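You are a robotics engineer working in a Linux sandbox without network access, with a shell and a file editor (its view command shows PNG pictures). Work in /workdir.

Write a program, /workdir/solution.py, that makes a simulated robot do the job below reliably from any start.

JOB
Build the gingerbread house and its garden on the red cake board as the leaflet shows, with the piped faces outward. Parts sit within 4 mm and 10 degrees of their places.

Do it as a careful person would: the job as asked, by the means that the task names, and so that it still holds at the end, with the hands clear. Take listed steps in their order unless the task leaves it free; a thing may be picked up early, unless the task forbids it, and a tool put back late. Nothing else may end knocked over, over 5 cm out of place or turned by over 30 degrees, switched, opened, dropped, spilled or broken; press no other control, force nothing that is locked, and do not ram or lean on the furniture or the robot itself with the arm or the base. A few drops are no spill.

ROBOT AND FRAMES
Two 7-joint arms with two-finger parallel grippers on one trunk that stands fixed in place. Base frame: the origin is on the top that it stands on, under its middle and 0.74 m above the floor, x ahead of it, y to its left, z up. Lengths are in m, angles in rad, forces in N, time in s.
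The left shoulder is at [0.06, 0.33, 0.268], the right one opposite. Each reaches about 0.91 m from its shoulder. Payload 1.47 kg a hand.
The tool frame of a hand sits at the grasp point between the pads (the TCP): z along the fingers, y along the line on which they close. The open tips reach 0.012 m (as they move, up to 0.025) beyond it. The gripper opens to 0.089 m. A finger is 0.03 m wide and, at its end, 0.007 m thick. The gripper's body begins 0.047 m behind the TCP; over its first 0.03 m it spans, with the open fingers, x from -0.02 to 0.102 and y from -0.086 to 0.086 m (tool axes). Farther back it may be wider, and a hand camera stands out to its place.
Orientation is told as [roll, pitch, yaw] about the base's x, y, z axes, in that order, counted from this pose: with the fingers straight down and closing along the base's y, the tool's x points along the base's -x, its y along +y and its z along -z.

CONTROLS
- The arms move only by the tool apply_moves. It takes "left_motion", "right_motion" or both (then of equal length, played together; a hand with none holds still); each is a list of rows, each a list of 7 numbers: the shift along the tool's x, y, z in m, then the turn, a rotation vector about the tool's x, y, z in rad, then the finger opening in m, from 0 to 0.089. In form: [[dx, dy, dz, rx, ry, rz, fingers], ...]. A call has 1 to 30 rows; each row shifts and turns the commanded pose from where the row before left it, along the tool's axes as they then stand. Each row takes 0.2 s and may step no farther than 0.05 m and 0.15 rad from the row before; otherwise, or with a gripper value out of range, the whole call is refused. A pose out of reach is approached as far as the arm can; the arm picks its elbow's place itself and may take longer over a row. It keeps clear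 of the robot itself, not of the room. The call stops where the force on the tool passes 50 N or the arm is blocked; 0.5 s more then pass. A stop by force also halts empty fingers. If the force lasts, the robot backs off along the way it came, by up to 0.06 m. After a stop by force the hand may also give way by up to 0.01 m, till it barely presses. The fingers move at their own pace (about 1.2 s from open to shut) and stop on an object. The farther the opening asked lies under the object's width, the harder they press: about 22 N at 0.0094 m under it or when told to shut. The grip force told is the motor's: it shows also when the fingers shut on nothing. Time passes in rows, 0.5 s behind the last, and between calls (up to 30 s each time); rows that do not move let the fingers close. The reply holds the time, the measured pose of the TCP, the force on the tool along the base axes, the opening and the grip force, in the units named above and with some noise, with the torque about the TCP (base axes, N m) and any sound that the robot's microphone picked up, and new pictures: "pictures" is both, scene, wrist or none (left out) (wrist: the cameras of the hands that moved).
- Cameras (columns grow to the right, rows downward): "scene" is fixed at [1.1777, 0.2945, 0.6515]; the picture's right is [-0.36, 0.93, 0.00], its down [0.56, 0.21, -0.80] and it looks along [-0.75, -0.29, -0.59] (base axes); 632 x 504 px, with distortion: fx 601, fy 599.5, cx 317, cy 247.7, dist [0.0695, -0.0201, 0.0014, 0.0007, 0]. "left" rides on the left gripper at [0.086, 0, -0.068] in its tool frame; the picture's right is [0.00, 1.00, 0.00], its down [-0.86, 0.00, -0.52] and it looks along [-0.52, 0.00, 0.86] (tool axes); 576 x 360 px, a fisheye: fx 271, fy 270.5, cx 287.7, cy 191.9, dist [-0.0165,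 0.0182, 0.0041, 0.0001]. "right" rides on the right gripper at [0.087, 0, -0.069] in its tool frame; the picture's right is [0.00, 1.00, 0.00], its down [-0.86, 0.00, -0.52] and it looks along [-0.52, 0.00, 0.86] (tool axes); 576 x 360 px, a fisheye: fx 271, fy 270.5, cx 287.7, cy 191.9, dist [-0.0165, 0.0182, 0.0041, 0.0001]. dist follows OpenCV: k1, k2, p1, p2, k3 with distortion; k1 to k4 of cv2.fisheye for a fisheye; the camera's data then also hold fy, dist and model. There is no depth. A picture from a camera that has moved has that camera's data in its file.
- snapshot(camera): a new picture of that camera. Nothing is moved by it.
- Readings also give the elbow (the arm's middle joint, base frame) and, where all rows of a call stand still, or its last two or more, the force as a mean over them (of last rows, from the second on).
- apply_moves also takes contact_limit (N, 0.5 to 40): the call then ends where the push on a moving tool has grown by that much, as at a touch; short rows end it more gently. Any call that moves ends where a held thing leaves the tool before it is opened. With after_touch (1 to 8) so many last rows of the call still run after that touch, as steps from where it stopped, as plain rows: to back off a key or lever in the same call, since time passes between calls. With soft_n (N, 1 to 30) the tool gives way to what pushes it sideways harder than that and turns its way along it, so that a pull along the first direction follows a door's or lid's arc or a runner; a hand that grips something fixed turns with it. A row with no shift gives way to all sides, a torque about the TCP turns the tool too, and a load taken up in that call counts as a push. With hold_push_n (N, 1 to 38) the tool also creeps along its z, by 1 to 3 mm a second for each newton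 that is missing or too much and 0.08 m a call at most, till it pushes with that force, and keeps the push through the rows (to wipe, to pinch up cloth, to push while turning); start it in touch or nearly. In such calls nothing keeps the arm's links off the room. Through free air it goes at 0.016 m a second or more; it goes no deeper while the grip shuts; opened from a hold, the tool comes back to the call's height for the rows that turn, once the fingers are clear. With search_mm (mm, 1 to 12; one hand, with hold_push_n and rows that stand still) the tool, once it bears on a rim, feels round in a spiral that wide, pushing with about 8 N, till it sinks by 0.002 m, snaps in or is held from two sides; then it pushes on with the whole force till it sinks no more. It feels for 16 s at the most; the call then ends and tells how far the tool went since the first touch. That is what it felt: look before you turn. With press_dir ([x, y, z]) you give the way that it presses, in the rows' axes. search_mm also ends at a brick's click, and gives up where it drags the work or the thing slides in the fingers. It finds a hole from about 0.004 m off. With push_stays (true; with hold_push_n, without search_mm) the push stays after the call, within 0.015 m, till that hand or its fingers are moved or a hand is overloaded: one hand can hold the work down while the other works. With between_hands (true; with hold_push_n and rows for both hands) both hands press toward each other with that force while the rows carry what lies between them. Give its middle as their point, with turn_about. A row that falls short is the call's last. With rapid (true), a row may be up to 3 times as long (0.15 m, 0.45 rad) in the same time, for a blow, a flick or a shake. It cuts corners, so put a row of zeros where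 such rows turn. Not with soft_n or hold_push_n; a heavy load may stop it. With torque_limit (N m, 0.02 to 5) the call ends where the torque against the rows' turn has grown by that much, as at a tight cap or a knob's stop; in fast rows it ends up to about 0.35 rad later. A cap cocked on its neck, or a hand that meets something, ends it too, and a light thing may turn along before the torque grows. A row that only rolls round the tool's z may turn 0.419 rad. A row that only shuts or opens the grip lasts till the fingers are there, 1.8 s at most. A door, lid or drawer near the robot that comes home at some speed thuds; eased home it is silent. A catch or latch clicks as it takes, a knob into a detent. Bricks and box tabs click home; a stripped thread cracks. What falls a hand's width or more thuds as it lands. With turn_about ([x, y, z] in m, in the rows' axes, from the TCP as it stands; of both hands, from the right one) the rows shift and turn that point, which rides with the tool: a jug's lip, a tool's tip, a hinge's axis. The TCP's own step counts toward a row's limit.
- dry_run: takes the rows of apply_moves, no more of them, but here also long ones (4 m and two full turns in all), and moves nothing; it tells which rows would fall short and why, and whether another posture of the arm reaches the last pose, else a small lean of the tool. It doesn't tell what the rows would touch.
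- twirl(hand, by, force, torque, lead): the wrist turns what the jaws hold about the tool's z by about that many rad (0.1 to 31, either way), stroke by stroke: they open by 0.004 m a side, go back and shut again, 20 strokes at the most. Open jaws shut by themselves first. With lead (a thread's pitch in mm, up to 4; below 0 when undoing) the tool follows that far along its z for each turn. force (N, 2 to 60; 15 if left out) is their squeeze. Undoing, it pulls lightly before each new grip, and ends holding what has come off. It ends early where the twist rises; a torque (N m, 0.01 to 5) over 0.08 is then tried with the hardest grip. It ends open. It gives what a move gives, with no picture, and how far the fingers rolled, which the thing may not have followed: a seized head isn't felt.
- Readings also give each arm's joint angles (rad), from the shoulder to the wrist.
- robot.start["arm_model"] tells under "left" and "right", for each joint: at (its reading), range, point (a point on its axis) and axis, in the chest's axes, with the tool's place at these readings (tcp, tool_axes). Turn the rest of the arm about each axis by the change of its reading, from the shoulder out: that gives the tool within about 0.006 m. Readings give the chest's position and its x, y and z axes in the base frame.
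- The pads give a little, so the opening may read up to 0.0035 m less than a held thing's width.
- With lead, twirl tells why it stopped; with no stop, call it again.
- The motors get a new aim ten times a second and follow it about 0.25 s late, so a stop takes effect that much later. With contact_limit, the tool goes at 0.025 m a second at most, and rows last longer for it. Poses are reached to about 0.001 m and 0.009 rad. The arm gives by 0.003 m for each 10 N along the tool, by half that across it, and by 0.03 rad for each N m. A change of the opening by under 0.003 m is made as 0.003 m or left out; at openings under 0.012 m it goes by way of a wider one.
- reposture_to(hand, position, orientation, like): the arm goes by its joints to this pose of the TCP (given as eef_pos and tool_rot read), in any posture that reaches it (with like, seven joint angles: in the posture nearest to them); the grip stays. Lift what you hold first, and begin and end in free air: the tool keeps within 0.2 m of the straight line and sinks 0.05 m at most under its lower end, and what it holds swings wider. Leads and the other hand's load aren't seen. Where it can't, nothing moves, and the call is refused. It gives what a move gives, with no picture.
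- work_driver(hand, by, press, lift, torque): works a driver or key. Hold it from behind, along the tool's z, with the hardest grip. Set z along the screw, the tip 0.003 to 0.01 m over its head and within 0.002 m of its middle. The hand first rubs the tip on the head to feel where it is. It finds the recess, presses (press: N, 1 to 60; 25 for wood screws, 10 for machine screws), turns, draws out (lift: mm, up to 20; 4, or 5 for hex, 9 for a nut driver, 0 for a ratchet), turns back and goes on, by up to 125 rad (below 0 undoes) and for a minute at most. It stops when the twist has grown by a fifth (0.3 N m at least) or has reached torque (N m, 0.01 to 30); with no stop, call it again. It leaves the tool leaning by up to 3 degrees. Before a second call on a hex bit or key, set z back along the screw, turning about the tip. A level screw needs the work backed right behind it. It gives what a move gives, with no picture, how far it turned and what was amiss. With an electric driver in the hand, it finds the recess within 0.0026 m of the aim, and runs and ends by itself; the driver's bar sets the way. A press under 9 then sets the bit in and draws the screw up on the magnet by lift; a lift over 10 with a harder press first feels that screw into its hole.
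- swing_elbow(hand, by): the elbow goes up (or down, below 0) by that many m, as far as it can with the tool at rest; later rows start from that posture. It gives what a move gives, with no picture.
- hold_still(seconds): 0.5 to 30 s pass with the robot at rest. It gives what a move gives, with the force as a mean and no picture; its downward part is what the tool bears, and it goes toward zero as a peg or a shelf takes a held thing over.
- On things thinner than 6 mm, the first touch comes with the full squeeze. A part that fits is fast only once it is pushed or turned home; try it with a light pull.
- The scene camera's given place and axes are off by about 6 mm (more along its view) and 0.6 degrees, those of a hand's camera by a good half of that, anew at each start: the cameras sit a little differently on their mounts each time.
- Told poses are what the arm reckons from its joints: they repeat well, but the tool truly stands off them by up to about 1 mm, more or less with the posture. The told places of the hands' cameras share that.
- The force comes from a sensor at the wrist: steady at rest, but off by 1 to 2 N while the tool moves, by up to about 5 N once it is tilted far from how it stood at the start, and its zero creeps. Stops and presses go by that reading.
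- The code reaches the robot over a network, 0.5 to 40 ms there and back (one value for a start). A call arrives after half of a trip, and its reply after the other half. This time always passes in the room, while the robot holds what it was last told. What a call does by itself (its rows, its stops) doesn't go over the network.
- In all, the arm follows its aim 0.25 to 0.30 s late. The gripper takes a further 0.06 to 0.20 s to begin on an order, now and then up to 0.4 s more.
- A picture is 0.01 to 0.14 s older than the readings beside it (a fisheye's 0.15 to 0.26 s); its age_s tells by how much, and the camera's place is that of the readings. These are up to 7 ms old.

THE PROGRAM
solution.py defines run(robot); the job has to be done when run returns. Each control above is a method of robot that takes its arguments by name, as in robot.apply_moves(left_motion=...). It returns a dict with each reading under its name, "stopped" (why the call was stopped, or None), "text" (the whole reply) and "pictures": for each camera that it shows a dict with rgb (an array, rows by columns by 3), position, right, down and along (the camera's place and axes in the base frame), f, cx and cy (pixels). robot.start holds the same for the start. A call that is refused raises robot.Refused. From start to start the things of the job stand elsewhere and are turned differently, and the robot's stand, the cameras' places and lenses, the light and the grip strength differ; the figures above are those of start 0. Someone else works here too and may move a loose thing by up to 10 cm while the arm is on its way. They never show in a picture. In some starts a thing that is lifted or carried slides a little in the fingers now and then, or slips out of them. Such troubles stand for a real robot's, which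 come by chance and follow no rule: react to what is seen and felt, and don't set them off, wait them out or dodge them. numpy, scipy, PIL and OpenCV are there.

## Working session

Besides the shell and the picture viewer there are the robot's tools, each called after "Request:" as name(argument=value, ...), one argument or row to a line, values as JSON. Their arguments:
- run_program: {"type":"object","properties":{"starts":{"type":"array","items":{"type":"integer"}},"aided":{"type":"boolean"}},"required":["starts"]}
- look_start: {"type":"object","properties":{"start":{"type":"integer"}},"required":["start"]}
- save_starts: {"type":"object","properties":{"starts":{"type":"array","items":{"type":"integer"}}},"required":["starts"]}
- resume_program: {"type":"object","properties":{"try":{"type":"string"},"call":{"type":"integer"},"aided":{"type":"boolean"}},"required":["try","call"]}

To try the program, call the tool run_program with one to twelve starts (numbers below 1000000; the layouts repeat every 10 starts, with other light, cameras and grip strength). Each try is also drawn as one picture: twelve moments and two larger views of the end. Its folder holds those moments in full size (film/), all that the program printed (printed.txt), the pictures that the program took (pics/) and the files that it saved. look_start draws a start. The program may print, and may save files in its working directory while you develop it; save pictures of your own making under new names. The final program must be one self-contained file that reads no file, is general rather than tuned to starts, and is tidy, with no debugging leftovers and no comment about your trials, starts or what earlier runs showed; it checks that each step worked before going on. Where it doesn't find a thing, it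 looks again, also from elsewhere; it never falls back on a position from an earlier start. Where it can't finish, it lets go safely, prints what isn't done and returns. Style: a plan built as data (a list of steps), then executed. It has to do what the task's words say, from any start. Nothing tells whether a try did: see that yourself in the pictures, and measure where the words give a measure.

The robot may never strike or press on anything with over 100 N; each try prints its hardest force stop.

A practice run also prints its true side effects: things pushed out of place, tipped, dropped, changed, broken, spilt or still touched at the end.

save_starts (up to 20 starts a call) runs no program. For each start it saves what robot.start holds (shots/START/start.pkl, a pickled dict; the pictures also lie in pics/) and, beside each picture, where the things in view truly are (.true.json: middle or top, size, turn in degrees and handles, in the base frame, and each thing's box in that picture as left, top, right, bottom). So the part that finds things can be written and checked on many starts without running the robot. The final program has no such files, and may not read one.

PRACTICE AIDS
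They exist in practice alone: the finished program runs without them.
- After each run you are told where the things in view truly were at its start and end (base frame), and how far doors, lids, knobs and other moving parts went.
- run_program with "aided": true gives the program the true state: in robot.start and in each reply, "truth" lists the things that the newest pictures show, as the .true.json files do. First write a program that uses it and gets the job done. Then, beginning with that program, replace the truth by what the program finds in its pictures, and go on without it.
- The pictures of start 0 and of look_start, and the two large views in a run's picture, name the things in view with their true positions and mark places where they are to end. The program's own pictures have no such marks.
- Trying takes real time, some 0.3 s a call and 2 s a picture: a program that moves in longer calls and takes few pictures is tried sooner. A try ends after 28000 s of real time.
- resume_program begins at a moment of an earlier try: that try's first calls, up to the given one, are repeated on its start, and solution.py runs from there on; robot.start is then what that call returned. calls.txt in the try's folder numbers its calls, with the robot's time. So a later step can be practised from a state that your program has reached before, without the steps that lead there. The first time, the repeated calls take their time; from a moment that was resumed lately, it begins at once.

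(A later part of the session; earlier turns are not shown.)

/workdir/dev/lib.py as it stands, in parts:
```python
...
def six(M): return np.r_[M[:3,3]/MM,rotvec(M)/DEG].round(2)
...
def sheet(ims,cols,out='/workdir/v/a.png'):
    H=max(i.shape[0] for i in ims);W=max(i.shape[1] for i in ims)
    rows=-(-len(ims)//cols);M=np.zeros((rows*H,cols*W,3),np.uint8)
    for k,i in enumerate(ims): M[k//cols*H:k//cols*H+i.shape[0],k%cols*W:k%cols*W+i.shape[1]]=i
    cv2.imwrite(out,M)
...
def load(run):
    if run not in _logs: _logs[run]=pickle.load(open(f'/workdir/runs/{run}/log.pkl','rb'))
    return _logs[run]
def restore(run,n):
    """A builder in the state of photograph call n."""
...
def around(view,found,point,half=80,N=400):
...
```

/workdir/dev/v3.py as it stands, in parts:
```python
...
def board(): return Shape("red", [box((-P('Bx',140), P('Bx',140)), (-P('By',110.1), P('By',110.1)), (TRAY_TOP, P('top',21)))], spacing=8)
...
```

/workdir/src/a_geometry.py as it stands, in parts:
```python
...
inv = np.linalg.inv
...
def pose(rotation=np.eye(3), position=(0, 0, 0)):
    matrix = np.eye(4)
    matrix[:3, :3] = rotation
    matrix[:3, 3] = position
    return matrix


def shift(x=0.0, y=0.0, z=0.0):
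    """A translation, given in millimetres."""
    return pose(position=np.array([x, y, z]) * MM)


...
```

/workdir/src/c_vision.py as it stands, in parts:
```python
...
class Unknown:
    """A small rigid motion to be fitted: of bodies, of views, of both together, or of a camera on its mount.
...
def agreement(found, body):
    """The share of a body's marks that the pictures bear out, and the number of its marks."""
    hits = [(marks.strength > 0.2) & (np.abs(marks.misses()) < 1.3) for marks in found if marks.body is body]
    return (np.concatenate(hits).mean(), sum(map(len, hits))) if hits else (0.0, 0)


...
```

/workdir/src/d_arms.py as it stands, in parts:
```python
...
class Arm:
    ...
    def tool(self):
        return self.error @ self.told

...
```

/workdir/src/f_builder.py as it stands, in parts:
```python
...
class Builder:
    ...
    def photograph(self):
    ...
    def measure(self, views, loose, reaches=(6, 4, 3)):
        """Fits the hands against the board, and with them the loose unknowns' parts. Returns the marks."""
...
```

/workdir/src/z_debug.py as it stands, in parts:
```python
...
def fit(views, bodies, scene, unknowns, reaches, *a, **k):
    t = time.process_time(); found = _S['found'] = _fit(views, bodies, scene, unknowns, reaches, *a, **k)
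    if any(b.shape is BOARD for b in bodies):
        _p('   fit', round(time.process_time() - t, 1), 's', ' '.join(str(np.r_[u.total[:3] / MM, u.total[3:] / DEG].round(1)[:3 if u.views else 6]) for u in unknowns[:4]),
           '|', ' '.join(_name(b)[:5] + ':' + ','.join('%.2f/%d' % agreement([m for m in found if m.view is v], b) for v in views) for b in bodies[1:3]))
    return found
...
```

```bash
cd /workdir && cat dev/lib.py dev/show.py dev/crop.py dev/sub.py; cat dev/fake.py | head -80; ls runs runs/014_start3 runs/014_start3/film
```

```text
import glob,pickle,json,time,sys,os
os.environ['OMP_NUM_THREADS']='1';os.environ['OPENBLAS_NUM_THREADS']='1'
for f in sorted(glob.glob('/workdir/src/[a-y]_*.py')): exec(compile(open(f).read(),f,'exec'))
np.set_printoptions(precision=2,suppress=True,linewidth=170)
def six(M): return np.r_[M[:3,3]/MM,rotvec(M)/DEG].round(2)
def draw(view,found,sc=2,crop=None):
    im=cv2.resize(np.clip(view.raw*view.camera.gains,0,255).astype(np.uint8)[...,::-1],None,fx=sc,fy=sc,interpolation=cv2.INTER_CUBIC)
    for m in found:
        if m.view is not view: continue
        px=view.project(m.points); ms=m.misses()
        for p,q,s,e in zip(px,m.found,m.strength,ms):
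            a=tuple(((p+.5)*sc-.5).round().astype(int).tolist());b=tuple(((q+.5)*sc-.5).round().astype(int).tolist())
            c=(0,255,0) if s>.2 and abs(e)<1.3 else (255,0,255) if s>.2 else (255,120,0)
            cv2.circle(im,a,1,c,-1)
            if s>.2: cv2.line(im,a,b,c)
    if crop is not None: im=im[crop[1]*sc:crop[3]*sc,crop[0]*sc:crop[2]*sc]
    return im[::-1,::-1].copy() if view.fisheye else im
def sheet(ims,cols,out='/workdir/v/a.png'):
    H=max(i.shape[0] for i in ims);W=max(i.shape[1] for i in ims)
    rows=-(-len(ims)//cols);M=np.zeros((rows*H,cols*W,3),np.uint8)
    for k,i in enumerate(ims): M[k//cols*H:k//cols*H+i.shape[0],k%cols*W:k%cols*W+i.shape[1]]=i
    cv2.imwrite(out,M)
def truth_board(th):
    nom=np.array([[0,0],[-235,105],[235,105],[-235,40],[235,40],[-205,-25],[205,-25],[-340,40],[-305,-25],[-295,-90],[-200,-90],[305,-25],[295,-90],[200,-90],[0,-165],[-190,-155]])/1000
    tr=np.array([t['centre'][:2] for t in th]); a=(nom-nom.mean(0))@[1,1j]; b=(tr-tr.mean(0))@[1,1j]
    R=turn('z',np.angle((b*a.conj()).sum())/DEG)
    return pose(R[:3,:3],[*(tr.mean(0)-R[:2,:2]@nom.mean(0)),0])
class Replay:
    class Refused(Exception): pass
    def __init__(s,start,reply): s.start=start; s.reply=reply
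    def apply_moves(s,**k): return s.reply
_logs={}
def load(run):
    if run not in _logs: _logs[run]=pickle.load(open(f'/workdir/runs/{run}/log.pkl','rb'))
    return _logs[run]
def restore(run,n):
    """A builder in the state of photograph call n."""
    start,log=load(run); c,a,r=log[n-1]; st=a['state']
    b=Builder(Replay({**start,**r},r))
    b.board.pose=b.guides.pose=st['board']; b.tray.pose=b.racks.pose=st['tray']
    for x in b.room: x.pose=st['tray']
    for p,q in zip(b.parts,st['poses']): p.pose=q
    for cam,m,g in zip([x.camera for x in b.arms]+[b.scene_camera],st['mounts'],st['gains']): cam.mount=m; cam.gains=g
    for arm,k in zip(b.arms,st['loads']):
        if k is not None: arm.load=b.parts[k]; arm.hold=inv(arm.tool)@arm.load.pose
    b.placed={s:b.parts[st['placed'][s.name]] for s in PLAN if s.name in st['placed']}
    return b
def around(view,found,point,half=80,N=400):
    c=view.project(point); h=half*MM*view.focal[0]/norm(point-view.pose[:3,3]); s=N/2/h*(-1 if view.fisheye else 1)
    A=np.array([[s,0,N/2-s*c[0]],[0,s,N/2-s*c[1]]])
    im=cv2.warpAffine(np.clip(view.raw*view.camera.gains,0,255).astype(np.uint8)[...,::-1].copy(),A,(N,N),flags=cv2.INTER_CUBIC)
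    for m in found:
        if m.view is not view: continue
        for p,q,st,e in zip(view.project(m.points),m.found,m.strength,m.misses()):
            a,b=(tuple((A@[*x,1]).round().astype(int).tolist()) for x in (p,q))
            col=(0,255,0) if st>.2 and abs(e)<1.3 else (255,0,255) if st>.2 else (255,120,0)
            cv2.circle(im,a,1,col,-1)
            if st>.2: cv2.line(im,a,b,col)
    return im
# show.py run:call[:part index] ... : refit as look_in_hand / look_at does and draw the marks
from lib import *
import lib
ims=[]; N=int(os.environ.get('N',400)); out='/workdir/v/a.png'
if os.path.exists(out): os.remove(out)
for arg in sys.argv[1:]:
    run,n,*k=arg.split(':'); b=restore(run,int(n)); F=[]; f0=lib.fit
    def spy(v,*a):
        r=f0(v,*a); F[:]=[v,r]; return r
    lib.fit=spy
    if k: part=b.parts[int(k[0])]; b.look_at(part)
    else:
        arm=[a for a in b.arms if a.load][0]; part=arm.load; h=arm.hold
        try: b.look_in_hand(arm)
        except Hitch as e: print(e)
        print('hold change',six(arm.hold@inv(h)))
    lib.fit=f0
    print(six(inv(b.board.pose)@part.pose),['%.2f/%d'%agreement([m for m in F[1] if m.view is v],part) for v in F[0]])
    ims+=[around(v,[m for m in F[1] if m.body is part],part.centre,part.shape.radius/MM*1.25+8,N) for v in F[0]]
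sheet(ims,3)
from lib import *
# crop.py cols  run:u,v,z:half_mm:67l,67s ...   (crops round a board-frame point)
ims=[]; N=int(os.environ.get('N',400)); out='/workdir/v/a.png'
if os.path.exists(out): os.remove(out)
for arg in sys.argv[2:]:
  run,pt,half,names=arg.split(':'); k=int(run.split('start')[1])%10
  B=truth_board(json.load(open(f'/workdir/shots/{k}/pics/000_scene.true.json'))['things'])
  P=moved(B,np.array(eval(pt))*MM); log=pickle.load(open(f'/workdir/runs/{run}/log.pkl','rb'))[1]
  for n in names.split(','):
    p=log[int(n[:-1])-1][2]['pictures'][{'l':'left','r':'right','s':'scene'}[n[-1]]]; v=View(p,Camera())
    c=v.project(P); h=float(half)*MM*p['f']/norm(P-v.pose[:3,3]); s=N/2/h*(-1 if v.fisheye else 1)
    im=cv2.warpAffine(p['rgb'][...,::-1].copy(),np.array([[s,0,N/2-s*c[0]],[0,s,N/2-s*c[1]]]),(N,N),flags=cv2.INTER_CUBIC)
    cv2.putText(im,run+' '+n,(4,14),0,0.5,(0,255,255),1); ims.append(im)
sheet(ims,int(sys.argv[1]),out)
def sub(f,a,b,n=1):
    import glob
    f=glob.glob(f'/workdir/src/{f}_*.py')[0] if len(f)==1 else f
    s=open(f).read(); assert a in s,(f,a); open(f,'w').write(s.replace(a,b) if n==0 else s.replace(a,b,n))
def cut(f,a,b,new):
    """replaces from a up to (not including) b"""
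    import glob
    f=glob.glob(f'/workdir/src/{f}_*.py')[0] if len(f)==1 else f
    s=open(f).read(); i=s.index(a); j=s.index(b,i+1) if b else len(s); open(f,'w').write(s[:i]+new+s[j:])
# kinematic stand-in robot: checks the logic and the planner without pictures
import sys; sys.path.insert(0,'/workdir'); import os; os.chdir('/tmp')
import pickle,json,numpy as np, solution as S
from scipy.spatial.transform import Rotation
from lib import truth_board
k=int(sys.argv[1]) if len(sys.argv)>1 else 0
B=truth_board(json.load(open(f'/workdir/shots/{k}/pics/000_scene.true.json'))['things'])
class Fake:
    replay=True
    class Refused(Exception): pass
    def __init__(s):
        s.start=pickle.load(open(f'/workdir/shots/{k}/start.pkl','rb')); s.r=dict(s.start)
    def apply_moves(s,**a):
        for h in('left','right'):
            if h+'_motion' not in a: continue
            M=S.pose(Rotation.from_euler('xyz',s.r[h+'_tool_rot']).as_matrix(),s.r[h+'_eef_pos'])@S.downward(180)
            assert 0<len(a[h+'_motion'])<=30
            for row in a[h+'_motion']:
                assert np.linalg.norm(row[:3])<=.05 and np.linalg.norm(row[3:6])<=.15; M=M@S.twist(row[:6])
            s.r[h+'_eef_pos']=M[:3,3]; s.r[h+'_tool_rot']=Rotation.from_matrix((M@S.inv(S.downward(180)))[:3,:3]).as_euler('xyz')
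            arm=[x for x in S._S['b'].arms if x.side==h][0]
            s.r[h+'_width']=max(row[6],W.get(h,0)/1000); s.r[h+'_joint angles']=[0]*6+[-arm.sense*arm.wrist(M)[3]]
        s.r['time_s']+=.5+.2*len(a.get('left_motion',a.get('right_motion')))
        return dict(s.r)
    def dry_run(s,**a): return {'text':'every row is in reach'}
W={}
def calibrate(self,views,r):
    M=B@S.inv(self.board.pose)
    for b in self.scene: b.pose=M@b.pose
S.Builder.look_at=S.Builder.look_in_hand=lambda *a:1.0; S.Builder.calibrate=calibrate; S.Builder.inspect=lambda *a:None
S.Arm.gripping=True
ch=S.Builder.choose
def choose(self,*a):
    m=ch(self,*a)
    if m: W[m.arm.side]=m.grip.width
    return m
S.Builder.choose=choose
S.run(Fake())
runs:
002_start1
003_start0
004_start0
005_start0
006_start0
006_start1
006_start2
006_start3
006_start4
006_start6
007_start0
008_start0
009_start0
009_start1
009_start2
009_start3
010_start0
010_start3
010_start5
010_start7
011_start0
011_start2
011_start5
012_start2
012_start5
013_start0
013_start2
013_start3
013_start7
014_start0
014_start2
014_start3
014_start7

runs/014_start3:
calls.txt
film
film.png
log.pkl
log.txt
pics
printed.txt
solution.py

runs/014_start3/film:
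00_0s.png
01_88s.png
02_126s.png
03_210s.png
04_333s.png
05_403s.png
06_486s.png
07_526s.png
08_575s.png
09_630s.png
10_645s.png
11_667s.png
```

```bash
cd /workdir && ./lg 014_start7 "STEP left side" HITCH; grep -h INSPECT runs/014_start7/log.txt
```

```text
[ 64 142.1] STEP left side panel
[ 65 142.1] move left [ 0. 0. 52.7 180. 0. 0. ] [0. 0. 0. 0. 0. 0.]
[ 66 146.7] l 15 [-204.7 -24.9 147.8] F [-1. 0.4 0.5] w 20.8 0.0 
[ 67 149.3] l 10 c3 [-204.7 -24.1 100. ] F [-0.2 0.3 0.2] w 20.8 0.0 
[ 68 150.1] fit 0.2 s [ 0.3 0. -0.1] [-0.5 -0. -0. ] [0.1 0. 0.1] [-0.5 -0.2 -0.1 0.2 0. -0.4] | white:0.90/84,0.92/537,0.97/670 side :1.00/69,0.94/69,0.79/97
[ 69 152.7] l 9 c3 [-206. -24.3 62.8] F [-0.7 0.1 0.4] w 20.8 0.1 
[ 70 153.9] l 1 [-205.8 -24.2 62.5] F [-1.1 0.3 0.3] w 6.4 24.8 
[ 71 154.7] l 1 [-205.7 -24.2 62.6] F [-0.6 0.3 0.1] w 6.4 24.9 
[ 72 155.9] l 3 [-205.6 -24.2 77.1] F [-0.9 0.3 -0.3] w 6.0 25.0 
[ 73 159.8] l 15 [-45.5 43.2 173. ] F [-0.6 0.2 0.1] w 6.4 24.7 
[ 74 161.6] l 6 c3 [-46. 43. 145.1] F [-0.6 0.1 0. ] w 6.0 25.1 
[ 75 162.3] fit 0.2 s [-0.2 -0.1 -0.2] [-0.5 -0.1 0.1] [0.1 0. 0.1] [-0. -0.4 -0. 0.1 -0. -0.2] | white:0.87/478,0.92/537,0.96/670 side :0.56/54,1.00/28,0.93/46
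[ 76 169.2] l 30 c4 [-46.3 42.1 80.5] F [-0.8 0.6 0.1] w 6.0 24.4 
[ 77 170.4] l 2 c4 [-46.6 41.8 77. ] F [-0.7 0.7 0.8] w 6.0 24.7 TOUCH row 2 
[ 78 171.7] l 3 [-46.4 41.9 77. ] F [-1.9 0.9 4.4] w 6.0 24.7 
[ 79 172.4] l 1 c4 [-46.6 41.8 77. ] F [-1.4 0.6 6. ] w 6.0 24.4 
[ 80 173.7] l 3 [-46.4 41.7 77. ] F [-0.8 1.6 8.1] w 6.0 24.2 
[ 81 178.2] l 20 [-46.1 43.2 141.8] F [-1. 0.4 -0.3] w 6.0 24.5 
[ 82 179.1] fit 0.3 s [ 2.4 -2. -0.3] [-0.9 -1.2 -2.1] [-0.6 -2.1 -1.2] [-0.1 0.1 0. 0.1 -0. 0. ] | white:0.26/473,0.30/532,0.26/666 side :0.57/58,0.00/27,0.98/43
[ 83 186.0] l 30 c4 [-46.4 43.3 88.3] F [-0.6 0.3 -0.5] w 6.0 24.9 
[ 84 187.4] l 4 c4 [-46.3 43.7 83.6] F [-1.7 -0.1 -0.1] w 6.0 24.6 TOUCH row 4 
[ 85 188.6] l 3 [-46.9 42.9 81.4] F [-1.4 0.3 -0.4] w 6.0 24.0 
[ 86 189.6] l 2 c4 [-47.6 43.3 80.1] F [-0.6 0.3 -0.1] w 6.0 25.0 
[ 87 190.6] l 1 [-47.6 43.4 80.1] F [-0.9 0.4 0.1] w 12.8 0.1 
[ 88 191.4] l 1 [-47.6 43.4 80.1] F [-0.7 0.1 0.2] w 12.8 0.1 
[ 89 193.2] l 6 [-47.4 43.7 114.4] F [-0.8 0.2 0. ] w 12.8 0.0 
[ 90 197.2] l 16 [249.1 52.7 170.4] F [-0.7 0.5 0.2] w 88.8 0.2 
[ 91 198.0] fit 0.5 s [-1.4 -2.6 2.4] [-1.5 -1.2 -2.3] [-0.9 -2.2 -1. ] [ 5.3 -2. -1.4 6.3 1.3 -3.2] | white:0.48/582,0.36/494,0.29/670 gable:0.32/75,0.36/107,0.48/127
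[ 91 198.0] INSPECT gab:0.40/309/5.8/8 gab:0.81/288/9.8/1 sid:0.74/151/3.6/2
[ 91 198.0] PLACED left side panel [-0.2 -3.4 -1.1 -2.2 -0.4 -0.8]
[ 91 198.0] STEP right side panel
[ 92 198.0] move left [ -0. -0. 52.7 0. 180. 0. ] [0. 0. 0. 0. 0. 0.]
[ 93 204.4] l 25 [209.1 -23.8 98. ] F [-0.7 0.6 0.5] w 20.8 0.0 
[ 94 205.2] fit 0.2 s [ 0.4 -1. -0.9] [-2. -1.5 -2.6] [-0.1 -1.7 -1.2] [ 0.4 -1.1 -0.6 0. -0.1 -0.2] | white:0.03/72,0.39/499,0.30/641 side :0.86/88,0.24/37,0.83/101
[ 95 207.8] l 9 c3 [205. -25. 62.4] F [-0.6 0.2 0.2] w 20.8 0.0 
[ 96 209.2] l 1 [205.1 -25. 62.5] F [-0.7 0.1 0.3] w 6.8 11.5 
[ 97 210.0] l 1 [205.1 -25. 62.5] F [-0.7 0.5 0. ] w 6.8 11.1 
[ 98 211.2] l 3 [205.4 -24.8 76. ] F [-0.7 0.1 -0.7] w 6.8 11.4 
[ 99 216.7] l 23 [ 45.9 43.4 171. ] F [-0.7 0.3 -0.1] w 6.8 11.4 
[100 218.5] l 6 c3 [ 46.4 43.4 145. ] F [-0.6 0.3 0.1] w 6.8 11.5 
[101 219.3] fit 0.3 s [ 2.4 -2.1 0.1] [-2. -1.4 -2.6] [-0.2 -1.9 -1.3] [-0. -0.6 0.1 0.1 -0. -0.5] | white:0.21/603,0.39/497,0.27/664 side :0.63/68,0.00/13,0.61/18
[102 226.3] l 30 c4 [45.4 46.3 83.4] F [-0.9 0.2 -0.1] w 6.8 11.0 
[103 227.3] l 3 c4 [45.5 45.8 82.4] F [-0.9 0.6 0.6] w 6.8 11.3 TOUCH row 3 
[104 228.5] l 3 [45.3 45.6 82.3] F [-0.2 0.8 4.1] w 6.8 11.6 
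[105 232.7] l 18 [ 44.8 45.8 142. ] F [-0.9 0.5 0.2] w 6.8 11.4 
[106 233.5] fit 0.3 s [ 2.5 -2. 0.2] [-2.2 -1.5 -2.7] [-0.2 -1.9 -1.3] [0. 0. 0. 0.1 0. 0. ] | white:0.21/594,0.41/497,0.27/664 side :0.77/65,0.00/9,0.67/18
[107 240.5] l 30 c4 [44.6 46.2 82.5] F [-1.1 0.5 1.1] w 6.8 11.2 TOUCH row 30 
[108 241.7] l 3 [45.4 45.8 82.4] F [-1.2 1. 4.2] w 6.8 11.2 
[109 245.9] l 18 [ 45.2 46.1 142.2] F [-0.6 0.4 0. ] w 6.8 11.0 
[110 246.7] fit 0.2 s [ 2.5 -2. 0.2] [-2.3 -1.5 -2.7] [-0.2 -1.9 -1.3] [0. 0. 0. 0. 0. 0.] | white:0.20/597,0.42/497,0.28/665 side :0.73/66,0.00/9,0.67/18
[111 253.7] l 30 c4 [45.4 46.3 82.3] F [-0.8 -0. 0.5] w 6.8 11.6 TOUCH row 30 
[112 255.0] l 3 [45.6 45.8 82.2] F [-0.9 1.1 4.1] w 6.8 11.1 
[113 259.2] l 18 [ 44.7 45.9 141.9] F [-0.9 0.6 -0.5] w 6.8 11.7 
[114 259.9] fit 0.2 s [ 2.3 -2. 0.3] [-2.3 -1.5 -2.6] [-0.3 -1.9 -1.3] [ 0. -0.2 0. 0. 0. -0.1] | white:0.20/596,0.40/497,0.27/665 side :0.68/66,0.00/10,0.72/18
[115 266.9] l 30 c4 [45. 46.2 82.6] F [-0.9 0.4 0.3] w 6.8 11.2 
[116 267.9] l 3 c4 [45. 46. 82.5] F [-1. 0.5 1.1] w 6.8 11.8 TOUCH row 3 
[117 269.1] l 3 [45. 45.5 82.4] F [-1.2 1.5 4.7] w 6.8 10.9 
[118 270.2] l 4 c4 [45.1 46.9 82.1] F [-0.7 0.5 1.1] w 6.8 11.7 TOUCH row 3 
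[119 271.4] l 3 [45.4 46.2 82.3] F [-1.3 3.4 9.2] w 6.8 11.4 
[120 272.5] l 3 c4 [44.9 46.8 82. ] F [-0.7 0.6 0.5] w 6.8 11.5 TOUCH row 3 
[121 273.7] l 3 [45.3 46.6 81.9] F [-1.8 3.7 12.8] w 6.8 11.3 
[122 274.8] l 3 c4 [45.2 48.2 81.5] F [-1. 0.2 0.7] w 6.8 11.0 TOUCH row 3 
[123 276.0] l 3 [44.9 47.1 81.2] F [-0.8 4.1 14.3] w 6.8 11.1 
[124 277.3] l 3 c4 [44.4 47.4 79.9] F [-0.8 0.2 0.3] w 6.4 23.7 TOUCH row 3 
[125 278.5] l 3 [44.8 47.4 78.5] F [-2.1 2.1 8.1] w 6.0 23.8 
[126 282.9] l 19 [ 45.2 46.4 140.9] F [-0.6 0.3 -0.2] w 6.0 23.6 
[126 282.9] HITCH in put the part does not go in
[ 46  107.2]   INSPECT gab:0.82/392/0.7/0
[ 64  142.1]   INSPECT gab:0.81/372/0.9/1 gab:0.82/287/1.3/1
[ 91  198.0]   INSPECT gab:0.40/309/5.8/8 gab:0.81/288/9.8/1 sid:0.74/151/3.6/2
```

```bash
cd /workdir/dev && python crop.py 3 "014_start7:(-30,42,50):110:75l,75r,75s,82l,82r,82s" && cat ../runs/014_start7/printed.txt && sed -n 70,84p ../runs/014_start7/calls.txt
```

```text
HITCH 126 put the part does not go in
 does not go in")
<run_path>.Hitch: the part does not go in

real 346 cpu 16
70 153.9 s apply_moves
71 154.7 s apply_moves
72 155.9 s apply_moves
73 159.8 s apply_moves
74 161.6 s apply_moves
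75 162.3 s apply_moves
76 169.2 s apply_moves
77 170.4 s apply_moves
78 171.7 s apply_moves
79 172.4 s apply_moves
80 173.7 s apply_moves
81 178.2 s apply_moves
82 179.1 s apply_moves
83 186.0 s apply_moves
84 187.4 s apply_moves
```

View /workdir/v/a.png

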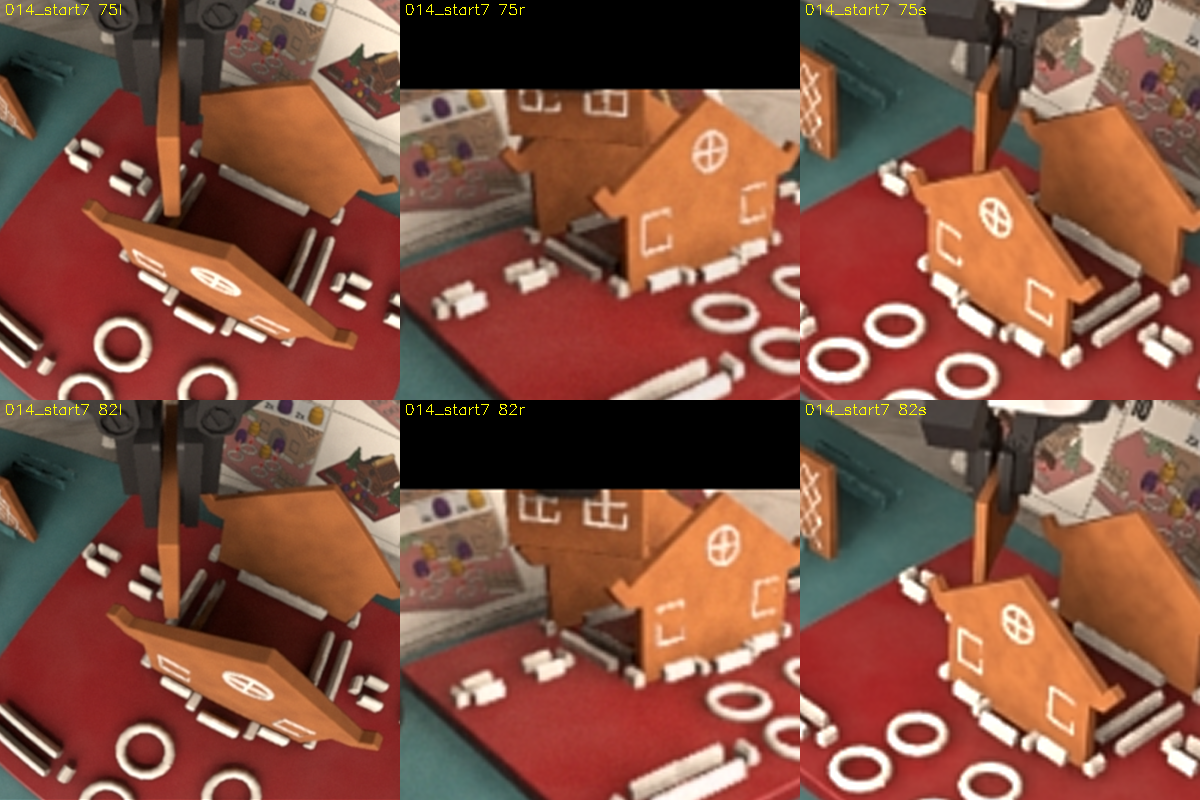

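```bash
cd /workdir/dev && cat > t8.py <<'E'
from lib import *
ims=[]
for n in (75,82):
    b=restore('014_start7',n); views=b.photograph(); B0=b.board.pose.copy()
    u=Unknown(b.board.pose,(15,15,0),(0,0,8),[b.board,b.guides,*b.placed.values()])
    f=fit(views,[b.board,b.guides,*b.placed.values()],b.scene,[u],(24,16,12,8,6,4,3))
    print(n,'board',six(inv(B0)@b.board.pose),agreement(f,b.guides))
    arm=b.arms[0]; h=arm.hold; part=arm.load
    f=b.measure(views,[Unknown(arm.tool@shift(z=15),(3,0.1,3),(0.1,5,0.1),[part])],(12,8,6,4,3))
    print('hold',six(arm.hold@inv(h)),['%.2f/%d'%agreement([m for m in f if m.view is v],part) for v in views])
    ims+=[around(v,f,part.centre,70) for v in views]
sheet(ims,3)
E
python t8.py
```

```text
75 board [ 0.38 -0.16  0.   -0.   -0.   -0.01] (np.float64(0.924673784104389), 1686)
hold [-0.43 -0.29  0.07  0.02  0.06 -0.13] ['0.43/56', '0.97/29', '0.93/46']
82 board [12.91  3.47 -0.    0.   -0.   -0.08] (np.float64(0.9344951923076923), 1664)
hold [-0.02 -0.05  2.76  0.03 -0.21 -0.02] ['0.56/55', '0.94/35', '0.96/50']
```

View /workdir/v/a.png

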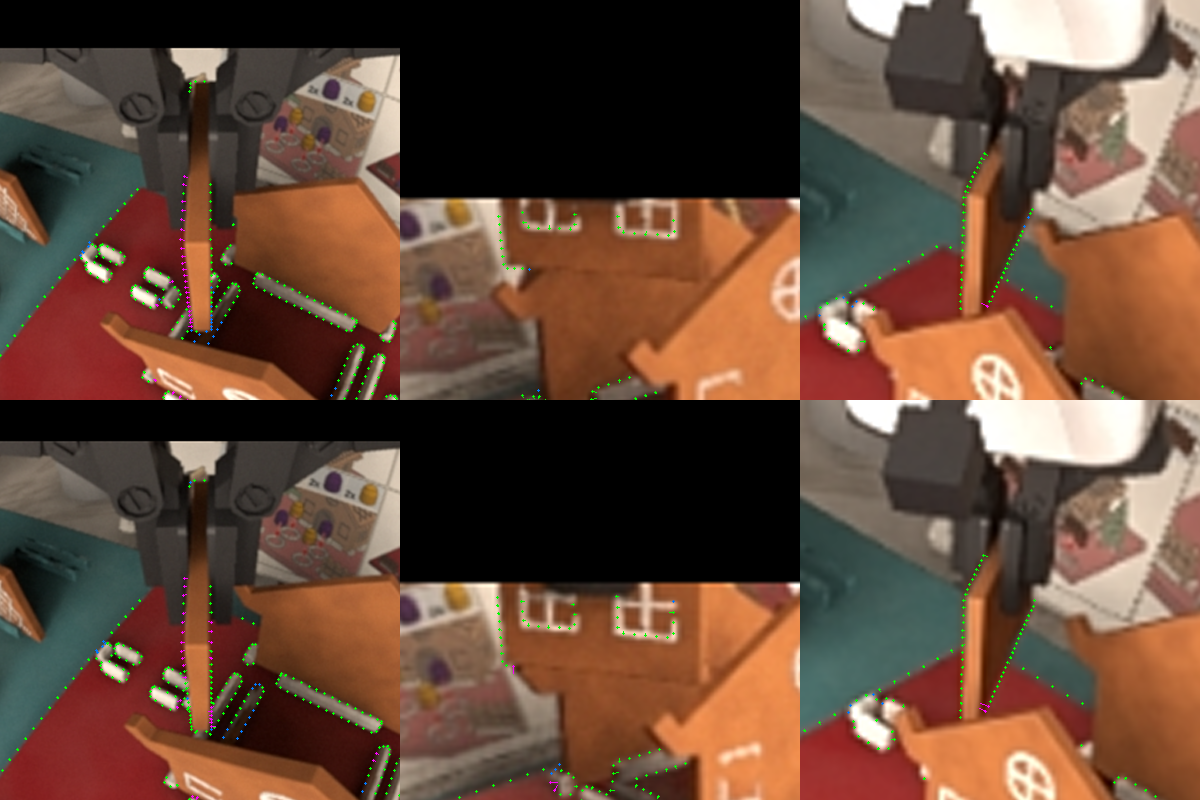

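```bash
cd /workdir && W=200 ./lg 014_start0 "STEP back left drop" Traceback | cut -c1-190
```

```text
[283 576.3] STEP back left drop
[284 576.3] move right [ 0. -0. 32.5 127.3 -127.3 -0. ] [0. 0. 0. 0. 0. 0.]
[285 579.6] r 6 [-190. -154.8 70.7] F [-0.6 -0.3 0.1] w 33.1 0.0 
[286 580.4] fit 0.3 s [-0.1 0.1 0. ] [ 0.1 -0.3 -0.2] [0.1 0.4 0.1] [-0.6 -0.1 -0.1 0. 0. -0.2] | white:0.82/391,0.92/295,0.96/495 yello:0.88/34,1.00/34,0.95/22
[287 582.8] r 7 c3 [-190.5 -154.7 42.8] F [-0.4 -0.3 0.2] w 33.1 0.1 
[288 584.0] r 1 [-190.2 -154.8 43. ] F [-0.4 -0.3 0. ] w 19.6 3.5 
[289 584.8] r 1 [-190.3 -154.9 43. ] F [-0.4 -0.1 -0. ] w 19.6 3.4 
[290 585.9] r 3 [-190.4 -154.8 57.3] F [-0.6 -0.4 0. ] w 19.6 3.3 
[291 589.3] r 13 [-27. -47.8 105. ] F [-0.5 -0.2 -0. ] w 19.6 3.7 
[292 591.4] r 8 c3 [-27. -47.8 70.7] F [-0.4 -0.3 0.4] w 19.6 3.5 
[293 592.2] fit 0.4 s [-0.2 0.1 0.1] [ 0.4 -0. 0.6] [0.1 0.4 0.1] [ 0. 0.1 0.1 -0. 0. 0. ] | white:0.79/360,0.93/354,0.95/474 yello:0.57/7,0.80/30,0.00/0
[294 594.5] r 6 c4 [-27.4 -48.4 54.5] F [-0.1 0.1 0.6] w 19.6 3.6 
[295 595.5] r 1 [-27.4 -48.4 54.4] F [-0.4 -0.2 0.3] w 26.0 0.0 
[296 596.3] r 1 [-27.4 -48.4 54.4] F [-0.4 -0. 0.2] w 26.0 0.1 
[297 597.9] r 5 [-27. -48.6 82.1] F [-0.4 -0.1 0.2] w 26.0 0.0 
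[298 600.2] r 8 [-190.6 -194. 149.1] F [ 0. -0.3 0.4] w 88.8 0.1 
[299 601.0] fit 1.2 s [-0.2 0.1 0.3] [-0.4 0.1 -0.2] [ 0.1 0.4 -0. ] [-0. -0.2 0. 0.1 0.1 -0.1] | white:0.84/375,0.94/424,0.95/472 gable:0.81/21,0.88/75,0.79/62
[299 601.0] INSPECT gab:0.84/158/0.7/0 gab:0.66/76/1.8/2 sid:0.53/47/4.3/3 sid:0.72/78/0.4/2 doo:0.84/103/0.7/2 roo:0.87/753/0.6/1 roo:0.89/249/1.0/0 waf:0.87/101/1.3/2 for:0.87/60/0.9/2 for
[299 601.0] PLACED back left drop [-0.1 -0.6 -0.3 -0.5 -0.2 0. ]
[299 601.0] STEP back right drop
[300 609.0] r 24 [-811.4 -315.3 180.3] F [-0.7 -0. -0. ] w 88.8 0.1 
[301 610.1] swing r 0 [-811.4 -315.2 180.2] F [-0.3 -0.1 -0.1] w 88.8 0.0 
[302 611.5] repos r 0 [-810.7 -315.8 180.3] F [-0.8 -0.1 -0.2] w 88.8 0.0 
[303 611.5] move left [-12.5 0. 35.1 173.9 0. 46.6] [ 0. 0. 0. 0. 0. 45.]
[304 614.0] l 9 [ 167.2 -154.6 67. ] F [ 1.2 -0.2 -1.2] w 33.6 0.1 
[305 614.8] fit 0.2 s [0.2 0.4 0.1] [0. 0. 0.] [0.1 0.3 0.1] [0. 0. 0. 0. 0. 0.] | white:0.94/34,0.00/0,0.92/130 purpl:0.00/28,0.00/0,0.00/34
[305 614.8] HITCH in pick the part is not where it was
[306 615.8] l 1 [ 165.2 -155.6 65.9] F [ 1.1 -0.3 -1. ] w 33.6 0.0 
[307 616.6] l 1 [ 165.2 -155.6 65.9] F [ 1.1 -0.3 -1.1] w 33.6 0.1 
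[308 619.4] l 11 [ 134.1 -155.5 117.7] F [ 1.1 -0.6 -0.9] w 33.6 0.1 
[309 622.0] l 9 [249.1 49.3 169.8] F [ 0.9 -0.7 -1.1] w 88.8 0.0 
[310 622.8] locate 0.3 s 0.6470588235294118 [ 129. -130.2 9.2 0.5 1.2 -19.8]
[311 628.5] r 24 [-189.8 -194.8 150.4] F [ 0.3 -0.4 0.2] w 88.8 0.0 
[312 630.4] repos r 0 [-189.2 -195.7 150.2] F [ 0.1 -0.5 0.5] w 88.8 0.1 
[313 633.2] l 11 [ 129.3 -130.4 124.7] F [ 0.9 -0.7 -1.1] w 88.8 0.0 
[314 634.0] locate 0.9 s 0.8709677419354839 [ 129.2 -130. 9.5 1.1 1.5 -21.5]
[314 634.0] FOUND purple drop [ 129.2 -130. 9.5 1.1 1.5 -21.5]
[315 638.3] l 11 [249.9 49.2 169.6] F [ 0.9 -0.7 -1.1] w 88.8 0.2 
[316 638.3] move right [ -8.8 -8.8 35.1 -151.2 -62.6 -40.5] [ 0. 0. 0. 0. 0. 45.]
[317 645.1] r 21 [ 107. -141. 89.5] F [ 2.1 -0.3 2. ] w 33.1 0.1 
[318 646.7] r 5 c3 [ 107.9 -141.6 65.3] F [ 1.9 -0.6 1.8] w 33.1 0.0 
[319 647.5] fit 0.3 s [-0.2 0.2 0.1] [0. 0.6 0.4] [0.1 0.3 0.1] [ 0.2 0.1 0. -0.1 -0. 0.1] | white:0.81/374,0.90/220,0.96/190 purpl:0.27/33,0.64/28,0.79/34
[320 649.6] r 6 c3 [ 118.6 -136.3 44.6] F [ 2.1 -0.5 2. ] w 33.1 0.0 
[321 650.8] r 1 [ 118.5 -136.2 44.5] F [ 2. -0.4 2.2] w 18.9 2.4 
[322 651.6] r 1 [ 118.5 -136.2 44.5] F [ 2. -0.3 2.1] w 18.9 2.9 
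[323 652.8] r 3 [ 117.8 -135.6 58.1] F [ 1.9 -0.2 1.7] w 18.9 2.9 
[324 656.1] r 13 [ 26.2 -60.5 105.7] F [-0.3 -0.9 0.6] w 18.9 3.1 
[325 657.2] swing r 0 [ 26.2 -60.8 105.9] F [-0.1 -0.8 0.5] w 18.9 3.0 
[326 659.2] r 7 c3 [ 27.7 -60.9 72.2] F [ 0.2 -0.8 0.7] w 18.9 2.7 
[327 660.0] fit 0.4 s [-0.3 0.1 -0. ] [0. 0. 1.] [0.1 0.4 0.1] [ 0. -0. 0. 0. 0. -0.] | white:0.85/259,0.82/245,0.94/334 purpl:0.14/14,0.24/21,0.00/4
[328 662.5] r 7 c4 [ 27.2 -57.3 59. ] F [-0.2 -1.1 0.8] w 19.1 3.5 TOUCH row 7 
[329 663.7] r 3 [ 27. -57.2 58.1] F [ 0.2 -0.8 2. ] w 19.1 3.6 
[330 665.0] r 3 c4 [ 27.1 -57.6 57.7] F [-0.1 -1.3 1.4] w 19.1 4.2 TOUCH row 3 
[331 666.1] r 3 [ 27.6 -56.8 57.5] F [-1.2 -0.9 4.3] w 19.1 3.6 
[332 667.1] r 2 c4 [ 27.6 -57.4 56.7] F [-0.8 -1.3 5.6] w 19.1 3.5 
[333 668.3] r 3 [ 27.6 -57.4 55.5] F [-0.8 -1.6 5.6] w 19.1 3.2 
[334 669.7] r 4 [ 25.9 -56.7 66.6] F [-0.1 -0.9 0.4] w 19.1 4.3 
[335 670.5] fit 0.4 s [-0.2 0. 0. ] [-0.2 0.2 1.1] [0.1 0.3 0.1] [-0. 0. -0. -0. -0. -0.] | white:0.81/256,0.79/233,0.95/300 purpl:0.00/11,0.05/20,0.00/0
[336 673.1] r 7 c4 [ 26.9 -58.9 55.2] F [-0.6 -1.2 2.2] w 19.1 3.9 TOUCH row 7 
[337 674.2] r 3 [ 27.1 -58.8 55. ] F [-2.2 -1.1 5.2] w 19.1 3.8 
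[338 675.3] r 1 c4 [ 27.2 -58.9 55. ] F [-0.3 -1. 2.1] w 19.1 3.6 TOUCH row 1 
[339 676.4] r 3 [ 27.4 -59. 55.1] F [-1.6 -1.4 5. ] w 19.1 4.4 
[340 677.2] r 1 c4 [ 27.3 -59.1 55. ] F [-0.7 -0.6 7.4] w 19.1 3.3 
[341 678.4] r 3 [ 27.2 -59.1 55. ] F [ 0.8 -0.9 8.3] w 19.1 3.6 
[342 679.8] r 4 [ 26.9 -59.2 65.4] F [-0.1 -1.1 1.1] w 19.1 3.3 
[343 680.6] fit 0.2 s [-0.3 0.1 -0. ] [0.3 0.1 0.9] [0.1 0.3 0.1] [ 0.1 0. 0.1 -0. 0. -0. ] | white:0.81/247,0.87/225,0.95/243 purpl:0.00/11,0.36/25,0.00/0
[344 682.7] r 6 c4 [ 26.3 -59.1 55.1] F [-0.7 -1.4 2. ] w 19.1 3.7 TOUCH row 6 
[345 683.9] r 3 [ 27. -59.1 55.1] F [-1. -2. 4.3] w 19.1 3.3 
[346 684.7] r 1 c4 [ 27.3 -59.1 55.2] F [-1.5 -1.6 6.4] w 19.1 3.1 
[347 685.9] r 3 [ 27.3 -59.1 55.2] F [-2.6 -1.8 8.3] w 19.1 3.1 
[348 686.7] r 1 c4 [ 27.2 -59.3 55.1] F [ 0.2 -1.4 7.9] w 19.1 3.5 
[349 687.9] r 3 [ 27.1 -59.3 55.1] F [-0.1 -1. 8.9] w 19.1 4.0 
[350 689.2] r 4 [ 24.8 -58.3 64.6] F [-0.1 -1.1 0.9] w 19.1 3.5 
[351 690.0] fit 0.3 s [-0.3 0. 0. ] [0.2 0.2 1. ] [0. 0.3 0.1] [ 0.1 -0. 0.1 0. 0. 0. ] | white:0.80/249,0.83/222,0.94/243 purpl:0.00/11,0.44/25,0.00/0
[352 692.4] r 6 c4 [ 25.9 -59. 55.2] F [-0.6 -1.1 2.1] w 19.1 3.5 TOUCH row 6 
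[353 693.5] r 3 [ 26.4 -58.9 55.1] F [-2.2 -2. 5.1] w 19.1 3.7 
[354 694.3] r 1 c4 [ 26.5 -59. 55.1] F [-3.3 -1.2 7.2] w 19.1 3.3 
[355 695.5] r 3 [ 26.5 -59. 55. ] F [-4.6 -1.4 8.9] w 19.1 4.0 
[356 696.3] r 1 c4 [ 26.5 -59. 55. ] F [-3.9 -1.7 10.2] w 19.1 3.7 
[357 697.5] r 3 [ 26.5 -59. 55. ] F [-3.9 -1.6 10.2] w 19.1 3.1 
[358 698.3] r 1 c4 [ 26.4 -59.1 55. ] F [-3.5 -0.7 11.3] w 19.1 3.3 
[359 699.5] r 3 [ 26.4 -59. 55. ] F [-1. -1. 10.5] w 19.1 3.7 
[360 700.8] r 4 [ 26.4 -58.8 63.1] F [-0.1 -1.3 1.1] w 19.1 3.5 
[360 700.8] HITCH in put the part does not go in
[360 700.8] Traceback (most recent call last):
```

```bash
cd /workdir && sed -n "/STEP door/,/Traceback/p" runs/014_start2/log.txt | cut -c1-300; grep -c leant runs/014_start*/log.txt
```

```text
[ 98  211.0] STEP door
[ 99  216.2]       apply r 21  [-747.8 -263.5  180.4] q [-0.4 -0.5 -1.   2.4 -0.5  1.   1. ] F [ 0.1 -0.  -0.2] w 88.5 0.0  
[100  217.4]       swing r 0  [-747.6 -263.5  180. ] q [-0.9 -0.3 -0.6  2.5 -0.2  1.   0.8] F [-0.4 -0.1  0.2] w 88.5 0.1  
[101  218.8]       repos r 0  [-748.  -263.6  180.2] q [-1.4 -0.3 -0.   2.5 -0.   0.9  0.6] F [-0.4 -0.5  0. ] w 88.5 0.1  
[102  218.8]    dry left hand would fall short: row 4, 5, 6 (row 4: the arm would meet the other arm; short by 0.007 m and 0.017 rad; another posture of the arm reaches the last pose)
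[103  218.8]    dry left hand would fall short: row 6, 7, 8, 9 (row 6: the arm would meet the other arm; short by 0.007 m and 0.052 rad; another posture of the arm reaches the last pose)
[104  223.6]       apply r 21  [-189.3 -194.9  148.3] q [-0.6 -0.3  0.8  2.5  0.5  0.9  1.2] F [ 0.1 -0.2  0.4] w 88.5 0.0  
[105  225.4]       repos r 0  [-189.8 -194.5  148.1] q [ 0.3 -0.2 -0.2  2.5  0.2  0.8  1.4] F [-0.5 -0.8  0.3] w 88.5 0.0  
[106  225.4]   move left [   0.   -15.9   37.4 -123.1  123.1    8.6] [0. 0. 0. 0. 0. 0.]
[107  230.5]       apply l 20  [-339.9   17.2  129.5] q [ 0.9  0.5  0.6  1.7 -0.2  1.1  0.7] F [ 0.1 -0.3  0.4] w 43.7 0.1  
[108  232.6]       apply l 8 c3 [-340.7   17.8   91.9] q [ 0.9  0.6  0.5  1.7 -0.2  1.   0.8] F [-0.  -0.3  0.7] w 43.7 0.0  
[109  233.4]    fit 0.2 s [ 0.2 -1.1 -1.3] [-0.4  0.2  0. ] [0.  0.1 0.1] [-0.3  0.1 -0.   0.1 -0.   0.4] | white:0.90/63,0.93/490,0.97/677 door:0.91/64,0.69/39,0.96/28
[110  236.3]       apply l 11 c3 [-339.1   25.5   48. ] q [ 0.9  0.6  0.5  1.8 -0.3  0.9  0.8] F [-0.  -0.4  0.5] w 43.7 0.0  
[111  238.1]       apply l 1  [-339.2   25.5   49.1] q [ 0.9  0.6  0.5  1.8 -0.3  0.9  0.8] F [-0.2 -0.6  0.7] w 29.6 15.7  
[112  238.8]       apply l 1  [-339.2   25.5   49.1] q [ 0.9  0.6  0.5  1.8 -0.3  0.9  0.8] F [-0.2 -0.7  0.7] w 29.6 15.3  
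[113  240.0]       apply l 3  [-340.2   25.9   63.1] q [ 0.9  0.6  0.5  1.8 -0.3  1.   0.8] F [ 0.1 -0.4  0.1] w 29.6 15.5  
[114  241.8]       apply l 27  [-341.6   24.4   68.5] q [ 0.4  1.   1.2  1.7 -0.9  1.2  1.2] F [-0.4 -0.6  1.4] w 29.6 15.8 stopped in row 2 (left hand): the arm was blocked (upper arm on something outside); the commanded pose is now the measured one {'the left upper arm leant on something, up to 49
[114  241.8] HITCH in put the hand was held up on its way
[114  241.8] Traceback (most recent call last):
runs/014_start0/log.txt:0
runs/014_start2/log.txt:1
runs/014_start3/log.txt:0
runs/014_start7/log.txt:0
```

View /workdir/runs/014_start3/film.png

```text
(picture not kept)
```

View /workdir/runs/014_start2/film.png

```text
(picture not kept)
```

```bash
cd /workdir/dev && cat > t8.py <<'E'
from lib import *
start,log=load('014_start0')
p=log[304][2]['pictures']
print(p['right']['position'],p['right']['along'],p['right']['down'])
g=lambda x:(255*(x/255.)**0.55).astype(np.uint8)[...,::-1]
sheet([g(p['right']['rgb'])[::-1,::-1],g(p['scene']['rgb'])],2,'/workdir/v/b.png')
E
python t8.py; python show.py 014_start0:319:4 014_start0:327 014_start0:335
```

```text
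[ 0.06 -0.77  0.25] [ 0.25  0.45 -0.86] [0.43 0.74 0.51]
[ 129.45 -130.03    9.48    1.      1.53  -21.47] ['0.27/33', '0.64/28', '0.79/34']
hold change [ 0.01  0.    0.01 -0.    0.   -0.  ]
[ 27.61 -48.48  37.71  -0.05  -0.05  44.81] ['0.27/11', '0.00/18', '0.00/1']
hold change [ 1.41  0.01 -0.62 -0.   -4.79 -0.  ]
[ 25.75 -49.64  35.14  -4.62   2.1   44.83] ['0.00/8', '0.47/19', '0.00/0']
```

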